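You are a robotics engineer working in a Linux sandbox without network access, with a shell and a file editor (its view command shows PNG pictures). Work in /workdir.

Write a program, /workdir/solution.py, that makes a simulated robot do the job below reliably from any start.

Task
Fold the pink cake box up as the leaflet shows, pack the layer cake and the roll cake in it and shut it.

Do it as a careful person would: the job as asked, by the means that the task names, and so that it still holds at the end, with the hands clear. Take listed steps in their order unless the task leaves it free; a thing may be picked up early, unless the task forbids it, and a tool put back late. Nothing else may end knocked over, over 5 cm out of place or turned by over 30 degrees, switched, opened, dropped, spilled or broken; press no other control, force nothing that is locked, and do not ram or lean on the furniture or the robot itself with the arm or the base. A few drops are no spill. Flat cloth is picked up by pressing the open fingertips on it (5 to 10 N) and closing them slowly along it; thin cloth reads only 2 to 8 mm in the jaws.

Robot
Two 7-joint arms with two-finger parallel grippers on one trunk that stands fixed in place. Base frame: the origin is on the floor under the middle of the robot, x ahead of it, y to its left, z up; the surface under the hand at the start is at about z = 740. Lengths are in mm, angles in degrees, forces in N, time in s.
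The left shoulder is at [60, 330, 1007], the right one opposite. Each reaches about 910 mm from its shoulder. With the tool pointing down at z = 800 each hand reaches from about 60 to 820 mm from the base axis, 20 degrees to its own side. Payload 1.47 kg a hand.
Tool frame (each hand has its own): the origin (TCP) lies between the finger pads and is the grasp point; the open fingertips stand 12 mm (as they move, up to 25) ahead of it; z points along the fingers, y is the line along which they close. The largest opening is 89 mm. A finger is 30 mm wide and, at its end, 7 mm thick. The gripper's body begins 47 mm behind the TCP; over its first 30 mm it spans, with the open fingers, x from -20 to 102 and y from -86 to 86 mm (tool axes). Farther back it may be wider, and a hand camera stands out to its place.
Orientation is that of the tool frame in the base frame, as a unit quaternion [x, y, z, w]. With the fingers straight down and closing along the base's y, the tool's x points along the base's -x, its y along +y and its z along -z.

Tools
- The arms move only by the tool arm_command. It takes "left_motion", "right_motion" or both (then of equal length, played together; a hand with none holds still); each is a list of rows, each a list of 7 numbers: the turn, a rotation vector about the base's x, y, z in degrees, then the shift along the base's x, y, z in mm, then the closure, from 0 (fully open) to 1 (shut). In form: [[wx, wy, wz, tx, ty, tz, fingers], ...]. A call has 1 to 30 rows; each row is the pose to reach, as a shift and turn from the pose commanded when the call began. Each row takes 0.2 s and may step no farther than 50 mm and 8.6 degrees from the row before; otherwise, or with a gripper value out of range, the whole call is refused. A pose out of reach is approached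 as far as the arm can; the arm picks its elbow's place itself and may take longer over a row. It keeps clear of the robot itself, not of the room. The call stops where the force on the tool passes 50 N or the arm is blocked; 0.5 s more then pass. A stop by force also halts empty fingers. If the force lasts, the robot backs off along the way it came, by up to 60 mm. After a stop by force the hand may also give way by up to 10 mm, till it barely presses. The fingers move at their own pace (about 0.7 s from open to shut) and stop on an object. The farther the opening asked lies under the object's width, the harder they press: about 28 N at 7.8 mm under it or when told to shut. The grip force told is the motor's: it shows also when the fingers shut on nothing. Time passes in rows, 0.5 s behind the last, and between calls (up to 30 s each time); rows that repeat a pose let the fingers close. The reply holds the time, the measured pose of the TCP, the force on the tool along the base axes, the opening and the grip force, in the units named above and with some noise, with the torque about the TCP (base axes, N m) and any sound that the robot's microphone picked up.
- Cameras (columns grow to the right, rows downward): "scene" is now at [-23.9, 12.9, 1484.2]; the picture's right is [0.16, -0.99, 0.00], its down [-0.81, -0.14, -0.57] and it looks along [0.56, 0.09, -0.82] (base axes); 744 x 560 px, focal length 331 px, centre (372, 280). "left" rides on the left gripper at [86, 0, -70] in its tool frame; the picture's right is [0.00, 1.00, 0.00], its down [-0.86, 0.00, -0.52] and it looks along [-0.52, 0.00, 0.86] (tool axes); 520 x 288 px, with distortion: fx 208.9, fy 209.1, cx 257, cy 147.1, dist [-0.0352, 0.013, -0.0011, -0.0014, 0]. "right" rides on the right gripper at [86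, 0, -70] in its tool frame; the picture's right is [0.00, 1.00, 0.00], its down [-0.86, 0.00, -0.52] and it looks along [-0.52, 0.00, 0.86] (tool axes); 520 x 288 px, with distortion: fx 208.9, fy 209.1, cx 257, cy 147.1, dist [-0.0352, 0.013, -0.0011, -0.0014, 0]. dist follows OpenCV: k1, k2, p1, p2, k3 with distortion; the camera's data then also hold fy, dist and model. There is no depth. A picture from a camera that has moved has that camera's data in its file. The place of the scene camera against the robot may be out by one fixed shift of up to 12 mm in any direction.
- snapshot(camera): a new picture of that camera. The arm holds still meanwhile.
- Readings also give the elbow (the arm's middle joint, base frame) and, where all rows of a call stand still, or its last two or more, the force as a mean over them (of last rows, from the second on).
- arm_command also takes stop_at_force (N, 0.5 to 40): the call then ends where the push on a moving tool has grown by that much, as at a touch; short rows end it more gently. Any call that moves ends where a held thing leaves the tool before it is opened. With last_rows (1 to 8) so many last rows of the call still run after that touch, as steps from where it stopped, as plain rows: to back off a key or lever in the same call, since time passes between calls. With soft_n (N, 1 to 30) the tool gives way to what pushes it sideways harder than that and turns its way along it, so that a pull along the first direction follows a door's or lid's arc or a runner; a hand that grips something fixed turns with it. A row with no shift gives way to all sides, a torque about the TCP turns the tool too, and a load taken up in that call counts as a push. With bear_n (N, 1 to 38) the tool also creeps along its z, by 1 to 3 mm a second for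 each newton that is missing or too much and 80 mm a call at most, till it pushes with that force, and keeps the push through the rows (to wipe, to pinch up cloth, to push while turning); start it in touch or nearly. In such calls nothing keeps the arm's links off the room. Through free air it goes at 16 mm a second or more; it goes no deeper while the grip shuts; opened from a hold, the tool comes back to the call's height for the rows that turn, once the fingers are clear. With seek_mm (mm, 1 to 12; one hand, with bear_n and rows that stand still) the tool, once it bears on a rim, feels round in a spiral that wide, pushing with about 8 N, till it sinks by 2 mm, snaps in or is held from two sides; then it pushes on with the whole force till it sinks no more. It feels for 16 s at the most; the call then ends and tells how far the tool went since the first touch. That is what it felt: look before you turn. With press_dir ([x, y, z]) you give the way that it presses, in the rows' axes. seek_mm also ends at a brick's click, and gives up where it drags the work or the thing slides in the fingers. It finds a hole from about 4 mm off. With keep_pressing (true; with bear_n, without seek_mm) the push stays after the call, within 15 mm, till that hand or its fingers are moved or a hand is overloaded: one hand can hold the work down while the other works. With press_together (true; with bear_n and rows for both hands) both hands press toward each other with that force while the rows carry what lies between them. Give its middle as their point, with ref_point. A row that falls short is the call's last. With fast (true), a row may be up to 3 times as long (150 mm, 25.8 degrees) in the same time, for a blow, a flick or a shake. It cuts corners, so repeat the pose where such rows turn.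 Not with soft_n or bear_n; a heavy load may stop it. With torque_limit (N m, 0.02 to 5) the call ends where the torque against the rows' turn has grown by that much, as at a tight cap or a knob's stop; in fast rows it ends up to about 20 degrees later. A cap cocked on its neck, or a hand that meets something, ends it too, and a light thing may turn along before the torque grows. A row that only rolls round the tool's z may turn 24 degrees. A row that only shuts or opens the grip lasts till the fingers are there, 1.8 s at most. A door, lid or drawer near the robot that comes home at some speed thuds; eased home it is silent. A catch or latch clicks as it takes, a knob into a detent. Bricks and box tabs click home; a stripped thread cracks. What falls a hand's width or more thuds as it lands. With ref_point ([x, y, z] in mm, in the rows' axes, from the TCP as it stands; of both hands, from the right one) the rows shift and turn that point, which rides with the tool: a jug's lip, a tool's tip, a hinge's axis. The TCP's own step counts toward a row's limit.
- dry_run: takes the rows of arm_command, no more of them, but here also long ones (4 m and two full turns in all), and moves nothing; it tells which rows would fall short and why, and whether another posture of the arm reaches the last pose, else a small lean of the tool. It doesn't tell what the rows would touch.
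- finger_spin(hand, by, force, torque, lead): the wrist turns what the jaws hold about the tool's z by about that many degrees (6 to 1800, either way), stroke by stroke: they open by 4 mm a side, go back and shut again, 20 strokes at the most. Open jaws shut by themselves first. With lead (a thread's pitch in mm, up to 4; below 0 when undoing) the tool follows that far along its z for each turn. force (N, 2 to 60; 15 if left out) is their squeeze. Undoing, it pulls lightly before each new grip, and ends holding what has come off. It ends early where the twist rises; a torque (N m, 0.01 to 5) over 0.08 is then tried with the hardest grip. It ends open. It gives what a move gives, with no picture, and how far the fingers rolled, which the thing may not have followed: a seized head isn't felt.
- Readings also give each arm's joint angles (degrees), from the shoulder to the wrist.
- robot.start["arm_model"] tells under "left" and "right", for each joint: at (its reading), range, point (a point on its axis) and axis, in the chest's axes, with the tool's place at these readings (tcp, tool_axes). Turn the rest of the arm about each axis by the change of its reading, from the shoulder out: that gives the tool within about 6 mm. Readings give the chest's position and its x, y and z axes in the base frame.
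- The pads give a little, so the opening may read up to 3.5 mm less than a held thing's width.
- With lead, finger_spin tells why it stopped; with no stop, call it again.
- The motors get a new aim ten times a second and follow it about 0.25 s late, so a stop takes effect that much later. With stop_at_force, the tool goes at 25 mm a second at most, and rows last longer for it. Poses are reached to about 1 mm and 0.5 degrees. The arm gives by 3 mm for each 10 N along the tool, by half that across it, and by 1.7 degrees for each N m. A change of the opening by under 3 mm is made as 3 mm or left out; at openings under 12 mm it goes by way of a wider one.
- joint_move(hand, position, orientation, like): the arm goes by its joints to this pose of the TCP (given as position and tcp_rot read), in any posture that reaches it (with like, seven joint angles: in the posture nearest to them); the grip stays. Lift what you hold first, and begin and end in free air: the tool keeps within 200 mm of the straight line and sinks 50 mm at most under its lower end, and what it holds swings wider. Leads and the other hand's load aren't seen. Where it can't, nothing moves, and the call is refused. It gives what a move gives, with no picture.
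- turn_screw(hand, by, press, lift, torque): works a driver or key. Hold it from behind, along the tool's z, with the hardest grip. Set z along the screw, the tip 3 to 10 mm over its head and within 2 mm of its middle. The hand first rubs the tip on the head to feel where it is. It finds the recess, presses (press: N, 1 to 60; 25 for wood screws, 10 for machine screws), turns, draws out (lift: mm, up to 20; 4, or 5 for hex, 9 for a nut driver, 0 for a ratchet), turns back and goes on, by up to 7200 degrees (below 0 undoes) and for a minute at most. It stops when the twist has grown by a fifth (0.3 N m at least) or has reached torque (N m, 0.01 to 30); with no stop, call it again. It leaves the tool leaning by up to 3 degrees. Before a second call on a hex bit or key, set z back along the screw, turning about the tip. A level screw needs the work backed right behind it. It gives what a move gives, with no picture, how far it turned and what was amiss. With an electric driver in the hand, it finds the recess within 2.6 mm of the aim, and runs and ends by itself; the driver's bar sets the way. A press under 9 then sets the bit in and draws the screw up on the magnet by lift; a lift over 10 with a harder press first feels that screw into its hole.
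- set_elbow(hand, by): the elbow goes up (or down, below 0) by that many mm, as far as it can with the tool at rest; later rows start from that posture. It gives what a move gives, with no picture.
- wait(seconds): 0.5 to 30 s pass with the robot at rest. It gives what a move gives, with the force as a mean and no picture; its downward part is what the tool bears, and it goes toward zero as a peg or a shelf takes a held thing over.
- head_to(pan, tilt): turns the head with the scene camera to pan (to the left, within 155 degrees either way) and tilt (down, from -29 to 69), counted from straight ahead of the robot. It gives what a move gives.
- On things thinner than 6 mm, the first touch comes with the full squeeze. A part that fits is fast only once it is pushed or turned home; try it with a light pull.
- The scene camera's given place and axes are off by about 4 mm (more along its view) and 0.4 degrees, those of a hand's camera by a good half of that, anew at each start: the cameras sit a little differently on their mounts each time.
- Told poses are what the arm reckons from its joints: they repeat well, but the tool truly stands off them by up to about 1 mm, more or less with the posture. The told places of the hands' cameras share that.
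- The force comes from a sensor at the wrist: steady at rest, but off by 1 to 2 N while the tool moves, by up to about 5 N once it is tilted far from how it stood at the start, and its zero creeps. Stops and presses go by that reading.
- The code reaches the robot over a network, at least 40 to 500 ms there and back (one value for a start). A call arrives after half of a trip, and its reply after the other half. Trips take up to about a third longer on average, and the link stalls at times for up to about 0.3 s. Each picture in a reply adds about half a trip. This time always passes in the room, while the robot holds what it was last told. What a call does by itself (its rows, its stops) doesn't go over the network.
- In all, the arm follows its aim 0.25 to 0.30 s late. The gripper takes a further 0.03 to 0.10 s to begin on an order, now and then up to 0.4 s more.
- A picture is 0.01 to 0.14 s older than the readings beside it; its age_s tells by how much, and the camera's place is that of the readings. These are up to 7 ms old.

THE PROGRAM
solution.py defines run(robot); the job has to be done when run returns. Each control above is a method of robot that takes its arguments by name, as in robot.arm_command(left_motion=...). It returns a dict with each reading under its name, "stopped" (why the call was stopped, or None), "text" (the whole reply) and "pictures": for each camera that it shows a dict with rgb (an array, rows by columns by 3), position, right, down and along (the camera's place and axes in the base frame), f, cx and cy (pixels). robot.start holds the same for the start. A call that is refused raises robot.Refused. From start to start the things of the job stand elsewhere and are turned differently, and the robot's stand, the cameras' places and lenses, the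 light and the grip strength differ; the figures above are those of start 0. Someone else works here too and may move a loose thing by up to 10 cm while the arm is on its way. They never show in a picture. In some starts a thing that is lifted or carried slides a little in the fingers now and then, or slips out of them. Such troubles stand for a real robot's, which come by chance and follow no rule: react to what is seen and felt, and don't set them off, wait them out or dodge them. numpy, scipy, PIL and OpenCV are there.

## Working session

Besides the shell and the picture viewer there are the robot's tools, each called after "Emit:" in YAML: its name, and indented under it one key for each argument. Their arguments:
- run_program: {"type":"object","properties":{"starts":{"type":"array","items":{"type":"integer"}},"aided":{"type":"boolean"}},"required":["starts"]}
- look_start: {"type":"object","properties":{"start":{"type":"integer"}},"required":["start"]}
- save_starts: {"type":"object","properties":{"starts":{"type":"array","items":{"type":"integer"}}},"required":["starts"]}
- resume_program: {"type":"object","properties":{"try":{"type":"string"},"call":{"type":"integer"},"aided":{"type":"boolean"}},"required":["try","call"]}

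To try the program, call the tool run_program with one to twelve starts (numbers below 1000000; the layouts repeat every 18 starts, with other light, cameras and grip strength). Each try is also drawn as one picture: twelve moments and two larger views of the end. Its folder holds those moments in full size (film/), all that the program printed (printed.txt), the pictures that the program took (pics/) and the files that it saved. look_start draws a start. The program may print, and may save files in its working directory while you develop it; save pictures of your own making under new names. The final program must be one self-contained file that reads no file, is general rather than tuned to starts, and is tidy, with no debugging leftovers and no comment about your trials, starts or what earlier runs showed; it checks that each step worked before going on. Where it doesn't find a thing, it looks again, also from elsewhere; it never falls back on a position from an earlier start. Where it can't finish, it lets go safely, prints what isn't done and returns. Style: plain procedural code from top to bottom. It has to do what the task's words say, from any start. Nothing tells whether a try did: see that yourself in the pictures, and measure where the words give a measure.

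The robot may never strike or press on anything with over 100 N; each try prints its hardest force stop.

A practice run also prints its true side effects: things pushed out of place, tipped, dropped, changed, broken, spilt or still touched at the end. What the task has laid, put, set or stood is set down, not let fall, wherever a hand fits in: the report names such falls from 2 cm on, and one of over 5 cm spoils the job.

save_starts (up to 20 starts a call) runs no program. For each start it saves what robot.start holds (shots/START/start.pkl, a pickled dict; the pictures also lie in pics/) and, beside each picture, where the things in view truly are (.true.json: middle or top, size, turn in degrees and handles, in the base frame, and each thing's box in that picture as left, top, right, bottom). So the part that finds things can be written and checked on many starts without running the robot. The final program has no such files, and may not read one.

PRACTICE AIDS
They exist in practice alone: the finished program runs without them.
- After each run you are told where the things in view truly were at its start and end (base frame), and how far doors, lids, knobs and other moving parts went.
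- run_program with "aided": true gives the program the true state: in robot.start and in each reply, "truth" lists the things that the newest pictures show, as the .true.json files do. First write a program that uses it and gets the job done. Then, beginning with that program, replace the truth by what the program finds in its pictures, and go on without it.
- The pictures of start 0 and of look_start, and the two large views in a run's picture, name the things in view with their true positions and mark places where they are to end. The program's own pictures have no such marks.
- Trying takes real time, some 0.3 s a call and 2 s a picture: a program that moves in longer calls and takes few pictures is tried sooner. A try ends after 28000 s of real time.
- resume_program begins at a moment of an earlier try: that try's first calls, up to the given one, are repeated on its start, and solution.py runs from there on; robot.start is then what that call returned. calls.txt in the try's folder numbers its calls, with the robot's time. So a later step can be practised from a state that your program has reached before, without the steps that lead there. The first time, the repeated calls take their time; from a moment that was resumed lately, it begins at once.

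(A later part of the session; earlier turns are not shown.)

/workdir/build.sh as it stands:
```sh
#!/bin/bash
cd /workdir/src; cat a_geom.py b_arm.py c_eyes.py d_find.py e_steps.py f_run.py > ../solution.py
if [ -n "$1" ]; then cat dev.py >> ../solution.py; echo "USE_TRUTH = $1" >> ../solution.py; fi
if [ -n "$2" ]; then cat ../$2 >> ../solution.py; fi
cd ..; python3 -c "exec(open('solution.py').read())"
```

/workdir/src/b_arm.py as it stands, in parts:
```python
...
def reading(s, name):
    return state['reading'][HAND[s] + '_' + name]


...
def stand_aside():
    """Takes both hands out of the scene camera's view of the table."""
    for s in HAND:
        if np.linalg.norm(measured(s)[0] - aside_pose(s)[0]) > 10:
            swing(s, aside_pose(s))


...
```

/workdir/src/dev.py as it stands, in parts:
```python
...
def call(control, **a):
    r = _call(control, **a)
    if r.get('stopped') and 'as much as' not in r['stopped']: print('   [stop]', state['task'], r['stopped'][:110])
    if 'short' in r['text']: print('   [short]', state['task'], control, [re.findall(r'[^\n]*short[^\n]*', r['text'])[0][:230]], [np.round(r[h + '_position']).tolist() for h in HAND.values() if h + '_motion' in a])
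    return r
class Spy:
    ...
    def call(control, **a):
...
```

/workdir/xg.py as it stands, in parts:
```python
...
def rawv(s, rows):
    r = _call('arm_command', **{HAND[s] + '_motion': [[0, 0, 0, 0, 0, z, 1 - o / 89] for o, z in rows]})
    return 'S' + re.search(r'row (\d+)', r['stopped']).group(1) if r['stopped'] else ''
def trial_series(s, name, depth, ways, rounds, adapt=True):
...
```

Emit:
run_program:
  starts: [4,6,11]
  aided: true

```text
start 4: the program ran to its end; ended at 659 s after 393 calls; force stops 0; side effects: layer cake broken; roll cake broken; picture: runs/093_start4/film.png
truly, at the start (base frame, mm): pink cake box middle [562.0, -28.0, 741.0], turned -108.0 degrees; layer cake middle [671.0, 388.0, 769.0], turned -150.0 degrees; pink cake box inside top [566.0, -29.0, 742.0], turned -108.0 degrees; roll cake middle [711.0, -298.0, 769.0], turned -155.0 degrees; pink cake box left front ear middle [513.0, 116.0, 741.0], turned to -0.0 degrees (shut 90.0, open 0.0); pink cake box front wall middle [474.0, 1.0, 741.0], turned to 0.0 degrees (shut 90.0, open 0.0); pink cake box left outer wall middle [601.0, 91.0, 741.0], turned to 0.0 degrees (shut 90.0, open 0.0); pink cake box left wall top middle [610.0, 121.0, 741.0], turned to 0.0 degrees (shut 90.0, open 0.0); pink cake box left inner wall middle [620.0, 150.0, 741.0], turned to 0.0 degrees (shut 90.0, open 0.0); pink cake box right front ear middle [438.0, -115.0, 741.0], turned to -0.0 degrees (shut 90.0, open 0.0); pink cake box left back ear middle [686.0, 60.0, 741.0], turned to 0.0 degrees (shut 90.0, open 0.0); pink cake box back wall middle [650.0, -57.0, 741.0], turned to -0.0 degrees (shut 90.0, open 0.0); pink cake box right outer wall middle [523.0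, -147.0, 741.0], turned to 0.0 degrees (shut 90.0, open 0.0); pink cake box right wall top middle [513.0, -176.0, 741.0], turned to 0.0 degrees (shut 90.0, open 0.0); black work board middle [671.0, 388.0, 746.0], turned -150.0 degrees
truly, at the end (base frame, mm): pink cake box middle [562.0, -28.0, 741.0], turned -108.0 degrees; layer cake middle [668.0, 399.0, 763.0], turned -140.0 degrees; pink cake box inside top [566.0, -29.0, 742.0], turned -108.0 degrees; roll cake middle [716.0, -286.0, 766.0], turned -159.0 degrees; pink cake box right inner wall middle [504.0, -206.0, 741.0], turned to 0.0 degrees (shut 90.0, open 0.0); pink cake box right wall top middle [513.0, -176.0, 741.0], turned to 0.0 degrees (shut 90.0, open 0.0); pink cake box right front ear middle [438.0, -115.0, 741.0], turned to -0.0 degrees (shut 90.0, open 0.0); black work board middle [672.0, 389.0, 746.0], turned -150.0 degrees; pink cake box right outer wall middle [523.0, -147.0, 741.0], turned to 0.0 degrees (shut 90.0, open 0.0)
truly, parts that move: pink cake box left front ear turns from 90 (shut) to 0 (open) degrees: -0 at the start, -0 to -0 on the way, -0 at the end; pink cake box front wall turns from 90 (shut) to 0 (open) degrees: 0 at the start, 0 to 0 on the way, 0 at the end; pink cake box left outer wall turns from 90 (shut) to 0 (open) degrees: 0 at the start, 0 to 0 on the way, 0 at the end; pink cake box left wall top turns from 90 (shut) to 0 (open) degrees: 0 at the start, 0 to 0 on the way, 0 at the end; pink cake box left inner wall turns from 90 (shut) to 0 (open) degrees: 0 at the start, 0 to 0 on the way, 0 at the end; pink cake box right front ear turns from 90 (shut) to 0 (open) degrees: -0 at the start, -0 to -0 on the way, -0 at the end; pink cake box left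 back ear turns from 90 (shut) to 0 (open) degrees: 0 at the start, 0 to 0 on the way, 0 at the end; pink cake box back wall turns from 90 (shut) to 0 (open) degrees: -0 at the start, -0 to -0 on the way, -0 at the end
The box is folded, packed and shut.

start 6: the program ran to its end; ended at 571 s after 350 calls; force stops 0; side effects: layer cake broken; roll cake broken; picture: runs/093_start6/film.png
truly, at the start (base frame, mm): pink cake box middle [547.0, 90.0, 741.0], turned -106.0 degrees; layer cake middle [638.0, 435.0, 769.0], turned -50.0 degrees; pink cake box inside top [550.0, 88.0, 742.0], turned -106.0 degrees; roll cake middle [618.0, -220.0, 769.0], turned -93.0 degrees; pink cake box right inner wall middle [495.0, -90.0, 741.0], turned to 0.0 degrees (shut 90.0, open 0.0); pink cake box right wall top middle [503.0, -61.0, 741.0], turned to 0.0 degrees (shut 90.0, open 0.0); pink cake box left front ear middle [493.0, 232.0, 741.0], turned to -0.0 degrees (shut 90.0, open 0.0); pink cake box right outer wall middle [512.0, -31.0, 741.0], turned to 0.0 degrees (shut 90.0, open 0.0); pink cake box right front ear middle [425.0, -2.0, 741.0], turned to -0.0 degrees (shut 90.0, open 0.0); pink cake box left inner wall middle [598.0, 269.0, 741.0], turned to 0.0 degrees (shut 90.0, open 0.0); pink cake box left wall top middle [590.0, 240.0, 741.0], turned to 0.0 degrees (shut 90.0, open 0.0); pink cake box left outer wall middle [581.0, 210.0, 741.0], turned to 0.0 degrees (shut 90.0, open 0.0); red work board middle [618.0, -220.0, 746.0], turned -93.0 degrees; pink cake box right back ear middle [600.0, -53.0, 741.0], turned to 0.0 degrees (shut 90.0, open 0.0); black work board middle [638.0, 435.0, 746.0], turned -50.0 degrees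; pink cake box front wall middle [458.0, 115.0, 741.0], turned to 0.0 degrees (shut 90.0, open 0.0)
truly, at the end (base frame, mm): pink cake box middle [547.0, 90.0, 741.0], turned -106.0 degrees; layer cake middle [634.0, 433.0, 769.0], turned -50.0 degrees; pink cake box inside top [550.0, 88.0, 742.0], turned -106.0 degrees; roll cake middle [618.0, -220.0, 769.0], turned -87.0 degrees; pink cake box left front ear middle [493.0, 232.0, 741.0], turned to -0.0 degrees (shut 90.0, open 0.0); black work board middle [638.0, 435.0, 746.0], turned -50.0 degrees; pink cake box left inner wall middle [598.0, 269.0, 741.0], turned to 0.0 degrees (shut 90.0, open 0.0); pink cake box left wall top middle [590.0, 240.0, 741.0], turned to 0.0 degrees (shut 90.0, open 0.0); pink cake box left outer wall middle [581.0, 210.0, 741.0], turned to 0.0 degrees (shut 90.0, open 0.0); pink cake box front wall middle [458.0, 115.0, 741.0], turned to 0.0 degrees (shut 90.0, open 0.0)
truly, parts that move: pink cake box right inner wall turns from 90 (shut) to 0 (open) degrees: 0 at the start, 0 to 0 on the way, 0 at the end; pink cake box right wall top turns from 90 (shut) to 0 (open) degrees: 0 at the start, 0 to 0 on the way, 0 at the end; pink cake box left front ear turns from 90 (shut) to 0 (open) degrees: -0 at the start, -0 to -0 on the way, -0 at the end; pink cake box right outer wall turns from 90 (shut) to 0 (open) degrees: 0 at the start, 0 to 0 on the way, 0 at the end; pink cake box right front ear turns from 90 (shut) to 0 (open) degrees: -0 at the start, -0 to -0 on the way, -0 at the end; pink cake box left inner wall turns from 90 (shut) to 0 (open) degrees: 0 at the start, 0 to 0 on the way, 0 at the end; pink cake box left wall top turns from 90 (shut) to 0 (open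) degrees: 0 at the start, 0 to 0 on the way, 0 at the end; pink cake box left outer wall turns from 90 (shut) to 0 (open) degrees: 0 at the start, 0 to 0 on the way, 0 at the end
The box is folded, packed and shut.

start 11: the program ran to its end; ended at 621 s after 448 calls; force stops 0; side effects: layer cake broken; roll cake broken; picture: runs/093_start11/film.png
truly, at the start (base frame, mm): pink cake box middle [448.0, -61.0, 741.0], turned -58.0 degrees; layer cake middle [550.0, 293.0, 769.0], turned 99.0 degrees; pink cake box inside top [451.0, -59.0, 742.0], turned -58.0 degrees; roll cake middle [561.0, -373.0, 769.0], turned 14.0 degrees; pink cake box left back ear middle [461.0, 91.0, 741.0], turned to 0.0 degrees (shut 90.0, open 0.0); pink cake box left lid wing middle [548.0, 131.0, 741.0], turned to 0.0 degrees (shut 90.0, open 0.0); pink cake box left outer wall middle [382.0, 45.0, 741.0], turned to 0.0 degrees (shut 90.0, open 0.0); pink cake box right front ear middle [435.0, -212.0, 741.0], turned to -0.0 degrees (shut 90.0, open 0.0); pink cake box left wall top middle [365.0, 72.0, 741.0], turned to 0.0 degrees (shut 90.0, open 0.0); pink cake box back wall middle [526.0, -12.0, 741.0], turned to -0.0 degrees (shut 90.0, open 0.0); pink cake box left inner wall middle [349.0, 98.0, 741.0], turned to 0.0 degrees (shut 90.0, open 0.0); pink cake box lid middle [604.0, 37.0, 741.0], turned to 0.0 degrees (shut 90.0, open 0.0); pink cake box right inner wall middle [547.0, -219.0, 741.0], turned to 0.0 degrees (shut 90.0, open 0.0); pink cake box right wall top middle [530.0, -193.0, 741.0], turned to 0.0 degrees (shut 90.0, open 0.0); pink cake box right outer wall middle [514.0, -167.0, 741.0], turned to 0.0 degrees (shut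 90.0, open 0.0); red work board middle [561.0, -373.0, 746.0], turned 14.0 degrees
truly, at the end (base frame, mm): pink cake box middle [448.0, -61.0, 741.0], turned -58.0 degrees; layer cake middle [553.0, 293.0, 764.0], turned 101.0 degrees; pink cake box inside top [451.0, -59.0, 742.0], turned -58.0 degrees; roll cake middle [565.0, -384.0, 765.0], turned 9.0 degrees; red work board middle [563.0, -373.0, 746.0], turned 14.0 degrees; pink cake box right front ear middle [435.0, -212.0, 741.0], turned to -0.0 degrees (shut 90.0, open 0.0); black work board middle [550.0, 293.0, 746.0], turned 99.0 degrees; pink cake box right inner wall middle [547.0, -219.0, 741.0], turned to 0.0 degrees (shut 90.0, open 0.0); pink cake box right wall top middle [530.0, -193.0, 741.0], turned to 0.0 degrees (shut 90.0, open 0.0); pink cake box front wall middle [369.0, -109.0, 741.0], turned to 0.0 degrees (shut 90.0, open 0.0); pink cake box right outer wall middle [514.0, -167.0, 741.0], turned to 0.0 degrees (shut 90.0, open 0.0); pink cake box left inner wall middle [349.0, 98.0, 741.0], turned to 0.0 degrees (shut 90.0, open 0.0)
truly, parts that move: pink cake box left back ear turns from 90 (shut) to 0 (open) degrees: 0 at the start, 0 to 0 on the way, 0 at the end; pink cake box left lid wing turns from 90 (shut) to 0 (open) degrees: 0 at the start, 0 to 0 on the way, 0 at the end; pink cake box left outer wall turns from 90 (shut) to 0 (open) degrees: 0 at the start, 0 to 0 on the way, 0 at the end; pink cake box right front ear turns from 90 (shut) to 0 (open) degrees: -0 at the start, -0 to -0 on the way, -0 at the end; pink cake box left wall top turns from 90 (shut) to 0 (open) degrees: 0 at the start, 0 to 0 on the way, 0 at the end; pink cake box back wall turns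 from 90 (shut) to 0 (open) degrees: -0 at the start, -0 to -0 on the way, -0 at the end; pink cake box left inner wall turns from 90 (shut) to 0 (open) degrees: 0 at the start, 0 to 0 on the way, 0 at the end; pink cake box lid turns from 90 (shut) to 0 (open) degrees: 0 at the start, 0 to 0 on the way, 0 at the end
The box is folded, packed and shut.
```

```bash
cd /workdir; for r in runs/093*; do echo == $r; cat $r/dev.txt | cut -c1-700; done
```

```text
== runs/093_start11
layer cake H!:1.7/40 I:2.6/39 H:3.2/40 I:4.4/41 H:3.1/40 I:2.3/39 H!:1.0/37 I:2.0/36 H!:2.6/37 I!:2.4/36 H:3.0/36 I:2.4/36 H:3.2/37 I!:2.4/35 H:2.4/34 I!:1.3/32 H:6.1/37 I:2.9/33 H:2.5/33 I!:3.8/32
layer cake J!:0.0/35 J!:0.1/31 J!:0.1/26
roll cake H:4.1/42 I:1.3/39 H:3.5/40 I:2.6/39 H:3.7/40 I:1.1/37 H:3.3/38 I:2.5/38 H:6.0/41 I:3.0/38 H:5.5/40 I:5.1/40 H:5.7/41 I:1.2/35 H:7.1/41 I:2.6/35 H:6.7/40 I:5.5/39 H:7.0/41 Is3s1!:2.4/35
roll cake J!:0.0/36 J:2.3/34 J!:3.0/34 J!:2.9/33 J!:3.0/34 Js7!:2.0/32 Js7!:0.8/28
The box is folded, packed and shut.
== runs/093_start4
layer cake H:4.4/43 I!:0.8/38 H:3.6/39 I:2.7/38 H:3.5/39 I:3.4/39 H:5.4/41 I:2.7/38 H:3.4/39 I:2.5/38 H:4.5/40 I:2.9/39 H:3.5/39 I:2.6/38 H:4.2/40 I:2.8/39 H:3.6/39 I:2.4/38 H:4.0/39 Is6!:2.8/39
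layer cake J!:0.0/35 J!:0.1/29
roll cake H:0.6/39 I:2.6/40 H:6.1/43 I:2.8/40 H:3.7/41 I:2.8/40 H:5.2/42 I:2.9/40 H:5.4/42 I:2.8/40 H:6.4/43 I:2.3/39 H:3.4/40 I:2.6/39 H:3.2/39 I:2.9/39 H:3.0/39 I:2.6/40 H:4.8/41 I:2.6/39
roll cake Js6!:0.1/36 J:4.9/39 J!:0.0/30
The box is folded, packed and shut.
== runs/093_start6
layer cake H:4.4/43 I:2.4/40 Hs3!:1.6/39 I:3.2/39 H:4.4/40 I:2.5/38 H:2.7/38 I!:0.8/36 HS4:3.0/37 I:3.0/37 H:6.2/40 I:2.8/36 H:6.7/41 I!:1.9/33 H!:1.7/32 I!:1.3/31 Hs7!:3.2/33 I:2.6/30 H!:3.3/31 I:2.1/30
layer cake J!:0.0/36 J!:0.1/30
roll cake H!:0.1/37 I:4.7/40 H:5.5/41 I:2.8/38 H:0.6/35 I:1.9/33 H:5.6/37 I:4.4/35 H:1.7/32 Is7:3.2/33 H:7.2/37 I:3.0/33 H:6.4/36 I:2.8/32 H:7.0/37 I:1.5/30
roll cake J!:0.1/36 J!:0.0/30
The box is folded, packed and shut.
```

```bash
cd /workdir
cat xg0.py > xg.py; cat >> xg.py <<'E'
def staged(*ds):
    def way(s, w0):
        out = ''
        for d in ds:
            S = rawv(s, [(w0 - d, 0)] * 6); out += '[%s%s]' % (S + ' ' * bool(S), '%.1f' % (reading(s, 'gripper_width') - w0 + d))
        return out, w0 - ds[-1]
    return way
def pack_and_shut():
  for s, name, depth, way in ((1, 'layer cake', 25, dict(K=staged(0.2, 3.3, 6.4))), (-1, 'roll cake', 22, dict(L=staged(2.5, 6.5)))):
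    trial_series(s, name, depth, way, 20)
  stand_aside(); call('head_to', pan=150, tilt=-20)
E
./build.sh False xg.py
```

```text
(no output)
```

Emit:
run_program:
  starts: [4,6,11]
  aided: true

```text
start 4: the program ran to its end; ended at 232 s after 135 calls; force stops 0; side effects: layer cake broken; roll cake broken; picture: runs/094_start4/film.png
truly, at the start (base frame, mm): pink cake box middle [562.0, -28.0, 741.0], turned -108.0 degrees; layer cake middle [671.0, 388.0, 769.0], turned -150.0 degrees; pink cake box inside top [566.0, -29.0, 742.0], turned -108.0 degrees; roll cake middle [711.0, -298.0, 769.0], turned -155.0 degrees; pink cake box left front ear middle [513.0, 116.0, 741.0], turned to -0.0 degrees (shut 90.0, open 0.0); pink cake box front wall middle [474.0, 1.0, 741.0], turned to 0.0 degrees (shut 90.0, open 0.0); pink cake box left outer wall middle [601.0, 91.0, 741.0], turned to 0.0 degrees (shut 90.0, open 0.0); pink cake box left wall top middle [610.0, 121.0, 741.0], turned to 0.0 degrees (shut 90.0, open 0.0); pink cake box left inner wall middle [620.0, 150.0, 741.0], turned to 0.0 degrees (shut 90.0, open 0.0); pink cake box right front ear middle [438.0, -115.0, 741.0], turned to -0.0 degrees (shut 90.0, open 0.0); pink cake box left back ear middle [686.0, 60.0, 741.0], turned to 0.0 degrees (shut 90.0, open 0.0); pink cake box back wall middle [650.0, -57.0, 741.0], turned to -0.0 degrees (shut 90.0, open 0.0); pink cake box right outer wall middle [523.0, -147.0, 741.0], turned to 0.0 degrees (shut 90.0, open 0.0); pink cake box right wall top middle [513.0, -176.0, 741.0], turned to 0.0 degrees (shut 90.0, open 0.0); black work board middle [671.0, 388.0, 746.0], turned -150.0 degrees
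truly, at the end (base frame, mm): pink cake box middle [562.0, -28.0, 741.0], turned -108.0 degrees; layer cake middle [671.0, 388.0, 769.0], turned -149.0 degrees; pink cake box inside top [566.0, -29.0, 742.0], turned -108.0 degrees; roll cake middle [716.0, -292.0, 769.0], turned -159.0 degrees; pink cake box right inner wall middle [504.0, -206.0, 741.0], turned to 0.0 degrees (shut 90.0, open 0.0); pink cake box right wall top middle [513.0, -176.0, 741.0], turned to 0.0 degrees (shut 90.0, open 0.0); pink cake box right front ear middle [438.0, -115.0, 741.0], turned to -0.0 degrees (shut 90.0, open 0.0); black work board middle [671.0, 388.0, 746.0], turned -150.0 degrees; pink cake box right outer wall middle [523.0, -147.0, 741.0], turned to 0.0 degrees (shut 90.0, open 0.0)
truly, parts that move: pink cake box left front ear turns from 90 (shut) to 0 (open) degrees: -0 at the start, -0 to -0 on the way, -0 at the end; pink cake box front wall turns from 90 (shut) to 0 (open) degrees: 0 at the start, 0 to 0 on the way, 0 at the end; pink cake box left outer wall turns from 90 (shut) to 0 (open) degrees: 0 at the start, 0 to 0 on the way, 0 at the end; pink cake box left wall top turns from 90 (shut) to 0 (open) degrees: 0 at the start, 0 to 0 on the way, 0 at the end; pink cake box left inner wall turns from 90 (shut) to 0 (open) degrees: 0 at the start, 0 to 0 on the way, 0 at the end; pink cake box right front ear turns from 90 (shut) to 0 (open) degrees: -0 at the start, -0 to -0 on the way, -0 at the end; pink cake box left back ear turns from 90 (shut) to 0 (open) degrees: 0 at the start, 0 to 0 on the way, 0 at the end; pink cake box back wall turns from 90 (shut) to 0 (open) degrees: -0 at the start, -0 to -0 on the way, -0 at the end
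The box is folded, packed and shut.

start 6: the program ran to its end; ended at 260 s after 156 calls; force stops 0; side effects: layer cake broken; roll cake broken; picture: runs/094_start6/film.png
truly, at the start (base frame, mm): pink cake box middle [547.0, 90.0, 741.0], turned -106.0 degrees; layer cake middle [638.0, 435.0, 769.0], turned -50.0 degrees; pink cake box inside top [550.0, 88.0, 742.0], turned -106.0 degrees; roll cake middle [618.0, -220.0, 769.0], turned -93.0 degrees; pink cake box right inner wall middle [495.0, -90.0, 741.0], turned to 0.0 degrees (shut 90.0, open 0.0); pink cake box right wall top middle [503.0, -61.0, 741.0], turned to 0.0 degrees (shut 90.0, open 0.0); pink cake box left front ear middle [493.0, 232.0, 741.0], turned to -0.0 degrees (shut 90.0, open 0.0); pink cake box right outer wall middle [512.0, -31.0, 741.0], turned to 0.0 degrees (shut 90.0, open 0.0); pink cake box right front ear middle [425.0, -2.0, 741.0], turned to -0.0 degrees (shut 90.0, open 0.0); pink cake box left inner wall middle [598.0, 269.0, 741.0], turned to 0.0 degrees (shut 90.0, open 0.0); pink cake box left wall top middle [590.0, 240.0, 741.0], turned to 0.0 degrees (shut 90.0, open 0.0); pink cake box left outer wall middle [581.0, 210.0, 741.0], turned to 0.0 degrees (shut 90.0, open 0.0); red work board middle [618.0, -220.0, 746.0], turned -93.0 degrees; pink cake box right back ear middle [600.0, -53.0, 741.0], turned to 0.0 degrees (shut 90.0, open 0.0); black work board middle [638.0, 435.0, 746.0], turned -50.0 degrees; pink cake box front wall middle [458.0, 115.0, 741.0], turned to 0.0 degrees (shut 90.0, open 0.0)
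truly, at the end (base frame, mm): pink cake box middle [547.0, 90.0, 741.0], turned -106.0 degrees; layer cake middle [636.0, 433.0, 769.0], turned -50.0 degrees; pink cake box inside top [550.0, 88.0, 742.0], turned -106.0 degrees; roll cake middle [615.0, -218.0, 769.0], turned -91.0 degrees; pink cake box left front ear middle [493.0, 232.0, 741.0], turned to -0.0 degrees (shut 90.0, open 0.0); black work board middle [638.0, 435.0, 746.0], turned -50.0 degrees; pink cake box left inner wall middle [598.0, 269.0, 741.0], turned to 0.0 degrees (shut 90.0, open 0.0); pink cake box left wall top middle [590.0, 240.0, 741.0], turned to 0.0 degrees (shut 90.0, open 0.0); pink cake box left outer wall middle [581.0, 210.0, 741.0], turned to 0.0 degrees (shut 90.0, open 0.0); pink cake box front wall middle [458.0, 115.0, 741.0], turned to 0.0 degrees (shut 90.0, open 0.0)
truly, parts that move: pink cake box right inner wall turns from 90 (shut) to 0 (open) degrees: 0 at the start, 0 to 0 on the way, 0 at the end; pink cake box right wall top turns from 90 (shut) to 0 (open) degrees: 0 at the start, 0 to 0 on the way, 0 at the end; pink cake box left front ear turns from 90 (shut) to 0 (open) degrees: -0 at the start, -0 to -0 on the way, -0 at the end; pink cake box right outer wall turns from 90 (shut) to 0 (open) degrees: 0 at the start, 0 to 0 on the way, 0 at the end; pink cake box right front ear turns from 90 (shut) to 0 (open) degrees: -0 at the start, -0 to -0 on the way, -0 at the end; pink cake box left inner wall turns from 90 (shut) to 0 (open) degrees: 0 at the start, 0 to 0 on the way, 0 at the end; pink cake box left wall top turns from 90 (shut) to 0 (open) degrees: 0 at the start, 0 to 0 on the way, 0 at the end; pink cake box left outer wall turns from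 90 (shut) to 0 (open) degrees: 0 at the start, 0 to 0 on the way, 0 at the end
The box is folded, packed and shut.

start 11: the program ran to its end; ended at 325 s after 235 calls; force stops 0; side effects: layer cake broken; roll cake broken; picture: runs/094_start11/film.png
truly, at the start (base frame, mm): pink cake box middle [448.0, -61.0, 741.0], turned -58.0 degrees; layer cake middle [550.0, 293.0, 769.0], turned 99.0 degrees; pink cake box inside top [451.0, -59.0, 742.0], turned -58.0 degrees; roll cake middle [561.0, -373.0, 769.0], turned 14.0 degrees; pink cake box left back ear middle [461.0, 91.0, 741.0], turned to 0.0 degrees (shut 90.0, open 0.0); pink cake box left lid wing middle [548.0, 131.0, 741.0], turned to 0.0 degrees (shut 90.0, open 0.0); pink cake box left outer wall middle [382.0, 45.0, 741.0], turned to 0.0 degrees (shut 90.0, open 0.0); pink cake box right front ear middle [435.0, -212.0, 741.0], turned to -0.0 degrees (shut 90.0, open 0.0); pink cake box left wall top middle [365.0, 72.0, 741.0], turned to 0.0 degrees (shut 90.0, open 0.0); pink cake box back wall middle [526.0, -12.0, 741.0], turned to -0.0 degrees (shut 90.0, open 0.0); pink cake box left inner wall middle [349.0, 98.0, 741.0], turned to 0.0 degrees (shut 90.0, open 0.0); pink cake box lid middle [604.0, 37.0, 741.0], turned to 0.0 degrees (shut 90.0, open 0.0); pink cake box right inner wall middle [547.0, -219.0, 741.0], turned to 0.0 degrees (shut 90.0, open 0.0); pink cake box right wall top middle [530.0, -193.0, 741.0], turned to 0.0 degrees (shut 90.0, open 0.0); pink cake box right outer wall middle [514.0, -167.0, 741.0], turned to 0.0 degrees (shut 90.0, open 0.0); red work board middle [561.0, -373.0, 746.0], turned 14.0 degrees
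truly, at the end (base frame, mm): pink cake box middle [448.0, -61.0, 741.0], turned -58.0 degrees; layer cake middle [555.0, 295.0, 769.0], turned 96.0 degrees; pink cake box inside top [451.0, -59.0, 742.0], turned -58.0 degrees; roll cake middle [567.0, -371.0, 769.0], turned 16.0 degrees; red work board middle [561.0, -373.0, 746.0], turned 14.0 degrees; pink cake box right front ear middle [435.0, -212.0, 741.0], turned to -0.0 degrees (shut 90.0, open 0.0); black work board middle [550.0, 293.0, 746.0], turned 99.0 degrees; pink cake box right inner wall middle [547.0, -219.0, 741.0], turned to 0.0 degrees (shut 90.0, open 0.0); pink cake box right wall top middle [530.0, -193.0, 741.0], turned to 0.0 degrees (shut 90.0, open 0.0); pink cake box front wall middle [369.0, -109.0, 741.0], turned to 0.0 degrees (shut 90.0, open 0.0); pink cake box right outer wall middle [514.0, -167.0, 741.0], turned to 0.0 degrees (shut 90.0, open 0.0); pink cake box left inner wall middle [349.0, 98.0, 741.0], turned to 0.0 degrees (shut 90.0, open 0.0)
truly, parts that move: pink cake box left back ear turns from 90 (shut) to 0 (open) degrees: 0 at the start, 0 to 0 on the way, 0 at the end; pink cake box left lid wing turns from 90 (shut) to 0 (open) degrees: 0 at the start, 0 to 0 on the way, 0 at the end; pink cake box left outer wall turns from 90 (shut) to 0 (open) degrees: 0 at the start, 0 to 0 on the way, 0 at the end; pink cake box right front ear turns from 90 (shut) to 0 (open) degrees: -0 at the start, -0 to -0 on the way, -0 at the end; pink cake box left wall top turns from 90 (shut) to 0 (open) degrees: 0 at the start, 0 to 0 on the way, 0 at the end; pink cake box back wall turns from 90 (shut) to 0 (open) degrees: -0 at the start, -0 to -0 on the way, -0 at the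 end; pink cake box left inner wall turns from 90 (shut) to 0 (open) degrees: 0 at the start, 0 to 0 on the way, 0 at the end; pink cake box lid turns from 90 (shut) to 0 (open) degrees: 0 at the start, 0 to 0 on the way, 0 at the end
The box is folded, packed and shut.
```

```bash
cd /workdir; for r in runs/094*; do echo == $r; cat $r/dev.txt | cut -c1-800; done
```

```text
== runs/094_start11
layer cake K[0.3][-0.1][S4 0.7]!:1.1/37 K[-1.4][-0.3][0.5]:4.9/40 K[-1.8][S4 -0.3][S5 1.6]:3.5/38 K[0.1][S4 0.5][S5 0.9]s4!:1.2/34 K[0.1][S6 0.5][S5 0.9]!:2.2/33 K[0.2][-0.6][0.2]:3.9/33 K[-0.1][0.2][S5 1.0]s4!:1.8/30
roll cake L[-0.9][S5 1.9]:2.1/39 L[0.2][-0.5]:5.8/42 L[-0.6][S5 1.0]s4!:0.0/33 L[0.7][1.6]:7.5/41 L[-1.3][1.6]:7.3/41 L[-0.5][2.0]:6.7/40 L[0.7][1.6]:7.6/41 L[S5 1.5][1.2]:6.7/39 L[-0.5][1.6]:6.8/40 L[-0.1][1.2]:6.6/39 L[-0.5][1.6]:6.5/39 L[-0.1][1.2]:6.8/39 L[-0.1][S6 2.0]:3.5/33 L[0.3][-0.4]:5.1/35 L[0.3][S5 1.2]:2.2/31 L[-0.5][S6 1.9]:2.3/30 L[-0.2][S5 1.5]s4!:0.1/26
The box is folded, packed and shut.
== runs/094_start4
layer cake K[0.4][S5 0.4][0.1]:3.1/41 K[-0.3][0.4][S5 0.4]!:0.7/37 K[0.6][-0.7][0.3]:5.0/40 K[0.2][S5 -0.1][S6 0.3]!:0.7/33 K[-0.4][-0.3][S6 1.8]:4.6/35 K[0.3][-0.0][S6 0.7]!:1.3/29
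roll cake L[-0.7][S6 0.2]:0.6/37 L[S6 0.1][S6 1.0]:1.3/34 L[0.2][S5 1.8]s3!:2.3/32 L[-1.2][S5 2.5]s3!:3.0/32 L[-0.1][S5 0.8]:2.3/31 L[S5 0.4][S5 3.1]:3.4/30 L[0.1][S5 1.0]:2.5/30
The box is folded, packed and shut.
== runs/094_start6
layer cake K[0.4][-1.6][0.1]:4.0/42 K[0.4][-1.6][S4 0.8]!:1.4/38 K[0.2][-1.5][S5 1.9]:3.2/37 K[0.8][0.1][-0.8]:5.4/39 K[0.4][S6 0.1][-0.8]:4.8/38 K[-0.2][S6 0.1][S5 0.9]!:1.6/34 K[0.1][-0.2][0.5]:4.3/36 K[0.1][-0.2][S4 1.5]:2.7/32 K[-0.1][-0.4][S6 1.0]s3!:1.5/30
roll cake L[-0.7][S5 2.2]:1.5/37 L[-0.8][S4 0.5]:1.6/34 L[-0.3][S5 2.0]:2.2/31 L[S6 0.4][0.6]:4.5/33 L[-0.0][-0.4]:7.0/36 L[-0.0][S4 1.3]:2.0/29
The box is folded, packed and shut.
```

```bash
cd /workdir && wc -l src/*.py
```

```text
   92 src/a_geom.py
  193 src/b_arm.py
  104 src/c_eyes.py
  158 src/d_find.py
  103 src/dev.py
  449 src/e_steps.py
  132 src/f_run.py
 1231 total
```

```bash
cd /workdir && cat src/a_geom.py src/b_arm.py
```

```text
"""Folds a roll-end cake box from its flat blank, packs two cakes in it and shuts it.

Places on the box are given in its own frame: u toward the lid, v to the left, h up from
the table, with the origin under the middle of its base. A side s is +1 (left) or -1 (right).
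"""
import re

import cv2
import numpy as np
from scipy.spatial.transform import Rotation

TABLE = 740.0
HAND = {1: 'left', -1: 'right'}
state = {}


def vec(*numbers):
    return np.array(numbers, float)


def unit(v):
    return np.asarray(v, float) / np.linalg.norm(v)


def rot(axis, degrees):
    return cv2.Rodrigues(unit(axis) * np.radians(degrees))[0]


def turn(degrees):
    return rot((0, 0, 1), degrees)


def cos_sin(degrees):
    return np.cos(np.radians(degrees)), np.sin(np.radians(degrees))


# ---------------------------------------------------------------- the blank

def both_sides(half):
    return np.vstack([half, half[::-1] * (1, -1)])


def blank_panels():
    """Name: (parent, point on the crease, crease direction, outline in the flat blank)."""
    panels = {
        'base': (None, None, None, both_sides(vec((-63.6, 95.8), (63.6, 95.8)))),
        'front': ('base', (-63.6, 0), (0, 1),
                  both_sides(vec((-63.6, 93.4), (-121.5, 93.4), (-121.5, 10), (-114, 7), (-111.5, 0)))),
        'back': ('base', (63.6, 0), (0, -1), both_sides(vec((63.6, 93.4), (121.5, 93.4)))),
        'lid': ('back', (121.5, 0), (0, -1), both_sides(vec((121.5, 87.5), (245.7, 87.5)))),
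        'tuck': ('lid', (245.7, 0), (0, -1), both_sides(vec((245.7, 84), (280, 84), (293, 77), (299, 62)))),
    }
    ear = vec((65, 93.4), (66, 150), (70, 153.5), (104, 153.5), (118, 128), (120.5, 93.4))
    wing = vec((123, 87.5), (129, 105), (143, 119), (160, 130), (176, 137.5), (224, 137.5), (242, 87.5))
    for s, side in HAND.items():
        for name, parent, v, outline in (
                ('front ear', 'front', 93.4, ear * (-1, 1)),
                ('back ear', 'back', 93.4, ear),
                ('wing', 'lid', 87.5, wing),
                ('outer', 'base', 95.8, vec((-64.5, 95.8), (-64.5, 153.8), (64.5, 153.8), (64.5, 95.8))),
                ('top', side + ' outer', 153.8, vec((-61, 153.8), (-61, 158.6), (61, 158.6), (61, 153.8))),
                ('inner', side + ' top', 158.6, vec((-61, 158.6), (-58.5, 215.5), (58.5, 215.5), (61, 158.6)))):
            panels[side + ' ' + name] = (parent, (0, s * v), (s, 0), outline * (1, s))
    return panels


PANELS = blank_panels()


def panel_frames(folds):
    """Turn and shift of each panel in the box frame, for these fold angles."""
    frames = {'base': (np.eye(3), vec(0, 0, 1))}
    for name, (parent, point, axis, _) in PANELS.items():
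        if parent and folds.get(name):
            R0, t0 = frames[parent]
            R, p = rot((*axis, 0), folds[name]), vec(*point, 0)
            frames[name] = (R0 @ R, t0 + R0 @ (p - R @ p))
        elif parent:
            frames[name] = frames[parent]
    return frames


def on_panel(name, folds, u, v):
    """Where a point of the flat blank lies once folded, and the axes of its panel."""
    R, t = panel_frames(folds)[name]
    return R @ vec(u, v, 0) + t, R


def box_faces(pose, folds):
    """The panels' outlines in the base frame, for a box at pose (x, y, yaw)."""
    B, centre = turn(pose[2]), vec(pose[0], pose[1], TABLE)
    return [PANELS[name][3] @ (B @ R)[:, :2].T + (B @ t + centre) for name, (R, t) in panel_frames(folds).items()]


# ---------------------------------------------------------------- the arms

JOINT_POINTS = vec((0, 0, 0), (0, 0, 0), (0, 0, 293), (52.5, 0, 293), (-25, 0, 635.5), (-25, 0, 635.5), (-101, 0, 732.5))
JOINT_RANGE = vec((-172, -113, -172, 0, -172, -92, -172), (172, 115, 172, 178, 172, 175, 172))


def call(control, **arguments):
    state['reading'] = getattr(state['robot'], control)(**arguments)
    return state['reading']


def reading(s, name):
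    return state['reading'][HAND[s] + '_' + name]


def measured(s):
    return vec(*reading(s, 'position')), Rotation.from_quat(reading(s, 'tcp_rot')).as_matrix()


def resync(s):
    state[s] = (*measured(s), state[s][2])


def tip_ahead(opening):
    """How far the fingertips stand ahead of the TCP."""
    return np.sqrt(55 ** 2 - (opening / 2 - 9) ** 2) - 29.84


def tips_height(s):
    return measured(s)[0][2] - tip_ahead(reading(s, 'gripper_width')) - TABLE


def holds_cake(s):
    return reading(s, 'gripper_force') > 0.7 and reading(s, 'gripper_width') > 25


def down(yaw=0, pitch=0, roll=0):
    """Tool pointing down with its x toward yaw, then pitched and rolled about its own axes."""
    return turn(yaw) @ np.diag((1., -1, -1)) @ rot((0, 1, 0), pitch) @ rot((1, 0, 0), roll)


def lean(yaw, toward_u=0, toward_v=0):
    """Tool pointing down with its x toward yaw, its body leaning by these angles."""
    slope = np.tan(np.radians((toward_u, toward_v)))
    tilt = np.degrees(np.arctan(np.hypot(*slope)))
    return rot((-slope[1], slope[0], 0), tilt) @ down(yaw) if tilt else down(yaw)


def waypoint(tip, R, opening=0, pose=None):
    """TCP pose that brings the middle of the fingertips to a place in the box frame."""
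    x, y, yaw = state['pose'] if pose is None else pose
    R = turn(yaw) @ R
    return vec(x, y, TABLE) + turn(yaw) @ vec(*tip) - R[:, 2] * tip_ahead(opening), R, opening


def rotation_between(first, second):
    return Rotation.from_matrix(second @ first.T).as_rotvec()


def rows_through(paths, mm, deg):
    """Cuts the hands' paths into rows of at most mm and deg, in step with each other."""
    rows, last = [], {s: state[s] for s in paths}
    for goals in zip(*paths.values()):
        goals = dict(zip(paths, goals))
        turns = {s: rotation_between(last[s][1], goals[s][1]) for s in paths}
        count = int(np.ceil(max(max(np.linalg.norm(goals[s][0] - last[s][0]) / mm,
                                    np.degrees(np.linalg.norm(turns[s])) / deg, 0.5) for s in paths) - 1e-6))
        for t in np.arange(1, count + 1) / count:
            rows.append({s: (last[s][0] + t * (goals[s][0] - last[s][0]),
                             Rotation.from_rotvec(t * turns[s]).as_matrix() @ last[s][1], goals[s][2]) for s in paths})
        last = goals
    return rows


def play(paths, mm=40, deg=8, hold=0, loaded=False, **options):
    """Moves the hands along {side: TCP waypoints}. True if a touch ended the move."""
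    rows = rows_through(paths, mm, deg)
    rows += rows[-1:] * hold
    while rows:
        part, rows = rows[:30], rows[30:]
        motions = {HAND[s] + '_motion': [
            [*np.degrees(rotation_between(state[s][1], row[s][1])).tolist(),
             *(row[s][0] - state[s][0]).tolist(), float(1 - row[s][2] / 89)] for row in part] for s in paths}
        stopped = call('arm_command', **motions, **options)['stopped']
        state.update(part[-1])
        if not stopped and all(np.linalg.norm(measured(s)[0] - state[s][0]) < 12 for s in paths):
            continue
        for s in paths:
            resync(s)
        if stopped and 'as much as was asked' in stopped:
            return True
        if 'left the tool' not in (stopped or '') or (loaded and not any(map(holds_cake, paths))):
            raise RuntimeError(stopped or 'a hand fell short of its pose')
        # Fingers that slide off a flap, or a soft grip that wavers, also count as a thing leaving the tool: carry on.
        rest = part[int(re.search(r'row (\d+)', stopped).group(1)) - 1:] + rows
        rows = rows_through({s: [row[s] for row in rest] for s in paths}, mm, deg)
    return False


def path(s, poses, **options):
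    """Moves one hand along (fingertips, tool axes[, opening]) poses in the box frame."""
    return play({s: [waypoint(*pose) for pose in poses]}, **options)


def shift(s, offset, opening=None, **options):
    position, R = measured(s)
    return play({s: [(position + offset, R, state[s][2] if opening is None else opening)]}, **options)


def forward(s, angles):
    """The TCP's pose and the joints' points and axes for these joint angles."""
    R, t, points, axes = np.eye(3), vec(60, 330 * s, 1007), [], []
    for i, point in enumerate(JOINT_POINTS):
        axis = vec(0, 1, 0) if i % 2 else vec(0, 0, -s)
        points.append(R @ point + t)
        axes.append(R @ axis)
        step = rot(axis, angles[i])
        t, R = R @ (point - step @ point) + t, R @ step
    return R @ vec(-101, 0, 882.3) + t, R @ np.diag((-1., -1, 1)), np.array(points), np.array(axes)


def posture(s, position, R):
    """Elbow-up joint angles for a pose, as far from the twisting joints' limits as can be."""
    found = []
    for wrist in (0, 110, -110):
        angles = vec(-s * np.degrees(np.arctan2(position[1] - 330 * s, position[0] - 60)), 10, 0, 110, 0, 60, wrist)
        for n in range(80):
            tcp, axes_now, points, axes = forward(s, angles)
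            error = np.r_[(position - tcp) / 300, rotation_between(axes_now, R)]
            J = np.vstack([np.cross(axes, tcp - points).T / 300, axes.T])
            inverse = J.T @ np.linalg.inv(J @ J.T + 1e-3 * np.eye(6))
            relax = -np.radians(angles) * vec(0, 0, 0.2, 0, 0.06, 0, 0.02) * (n < 70)
            step = inverse @ (error - J @ relax) + relax
            angles = np.clip(angles + np.degrees(step / max(1, np.abs(step).max() / 0.4)), *JOINT_RANGE)
        found.append((3e4 * np.linalg.norm(error) + np.abs(angles) @ vec(0, 0, 1, 0, 0.5, 0, 0.3), angles.tolist()))
    return min(found)[1]


def swing(s, goal):
    """Goes through free air by the joints, which also brings the arm into a good posture."""
    position, R, _ = goal
    call('joint_move', hand=HAND[s], position=position.tolist(),
         orientation=Rotation.from_matrix(R).as_quat().tolist(), like=posture(s, position, R))
    resync(s)


def park_pose(s):
    x, y, _ = state['pose']
    return waypoint((max(x - 20, 310), y + s * 250, 170), down(), 0, (0, 0, 0))


def park(*sides):
    play({s: [park_pose(s)] for s in sides})


def aside_pose(s):
    return vec(310, s * 440, 1000), down(), 0


def stand_aside():
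    """Takes both hands out of the scene camera's view of the table."""
    for s in HAND:
        if np.linalg.norm(measured(s)[0] - aside_pose(s)[0]) > 10:
            swing(s, aside_pose(s))


def press(s, u, v, R, opening, depth):
    """Feels for the card from above and then bears on it by sinking that much deeper."""
    path(s, [((u, v, 14), R, opening)])
    if not path(s, [((u, v, -6), R, opening)], stop_at_force=3):
        raise RuntimeError('nothing was felt under the fingertips')
    shift(s, vec(0, 0, -depth), mm=5)


def retreat():
    """Lets go of whatever the hands hold and takes them out of the way."""
    def back_off(s):
        resync(s)
        if state[s][0][2] < TABLE + 200:
            if reading(s, 'gripper_width') > 0.8:
                shift(s, vec(0, 0, 0), max(45, min(state[s][2] + 12, 89)), hold=4)
            shift(s, -60 * measured(s)[1][:, 2], mm=20)
            shift(s, vec(0, 0, max(0, TABLE + 240 - measured(s)[0][2])))
        shift(s, vec(0, 0, 0), 0)

    for move in (back_off, lambda s: swing(s, aside_pose(s))):
        for s in sorted(HAND, key=lambda s: -s * measured(s)[0][1]):
            try:
                move(s)
            except (RuntimeError, state['robot'].Refused) as trouble:
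                print('The', HAND[s], 'hand could not move away freely:', trouble)
```

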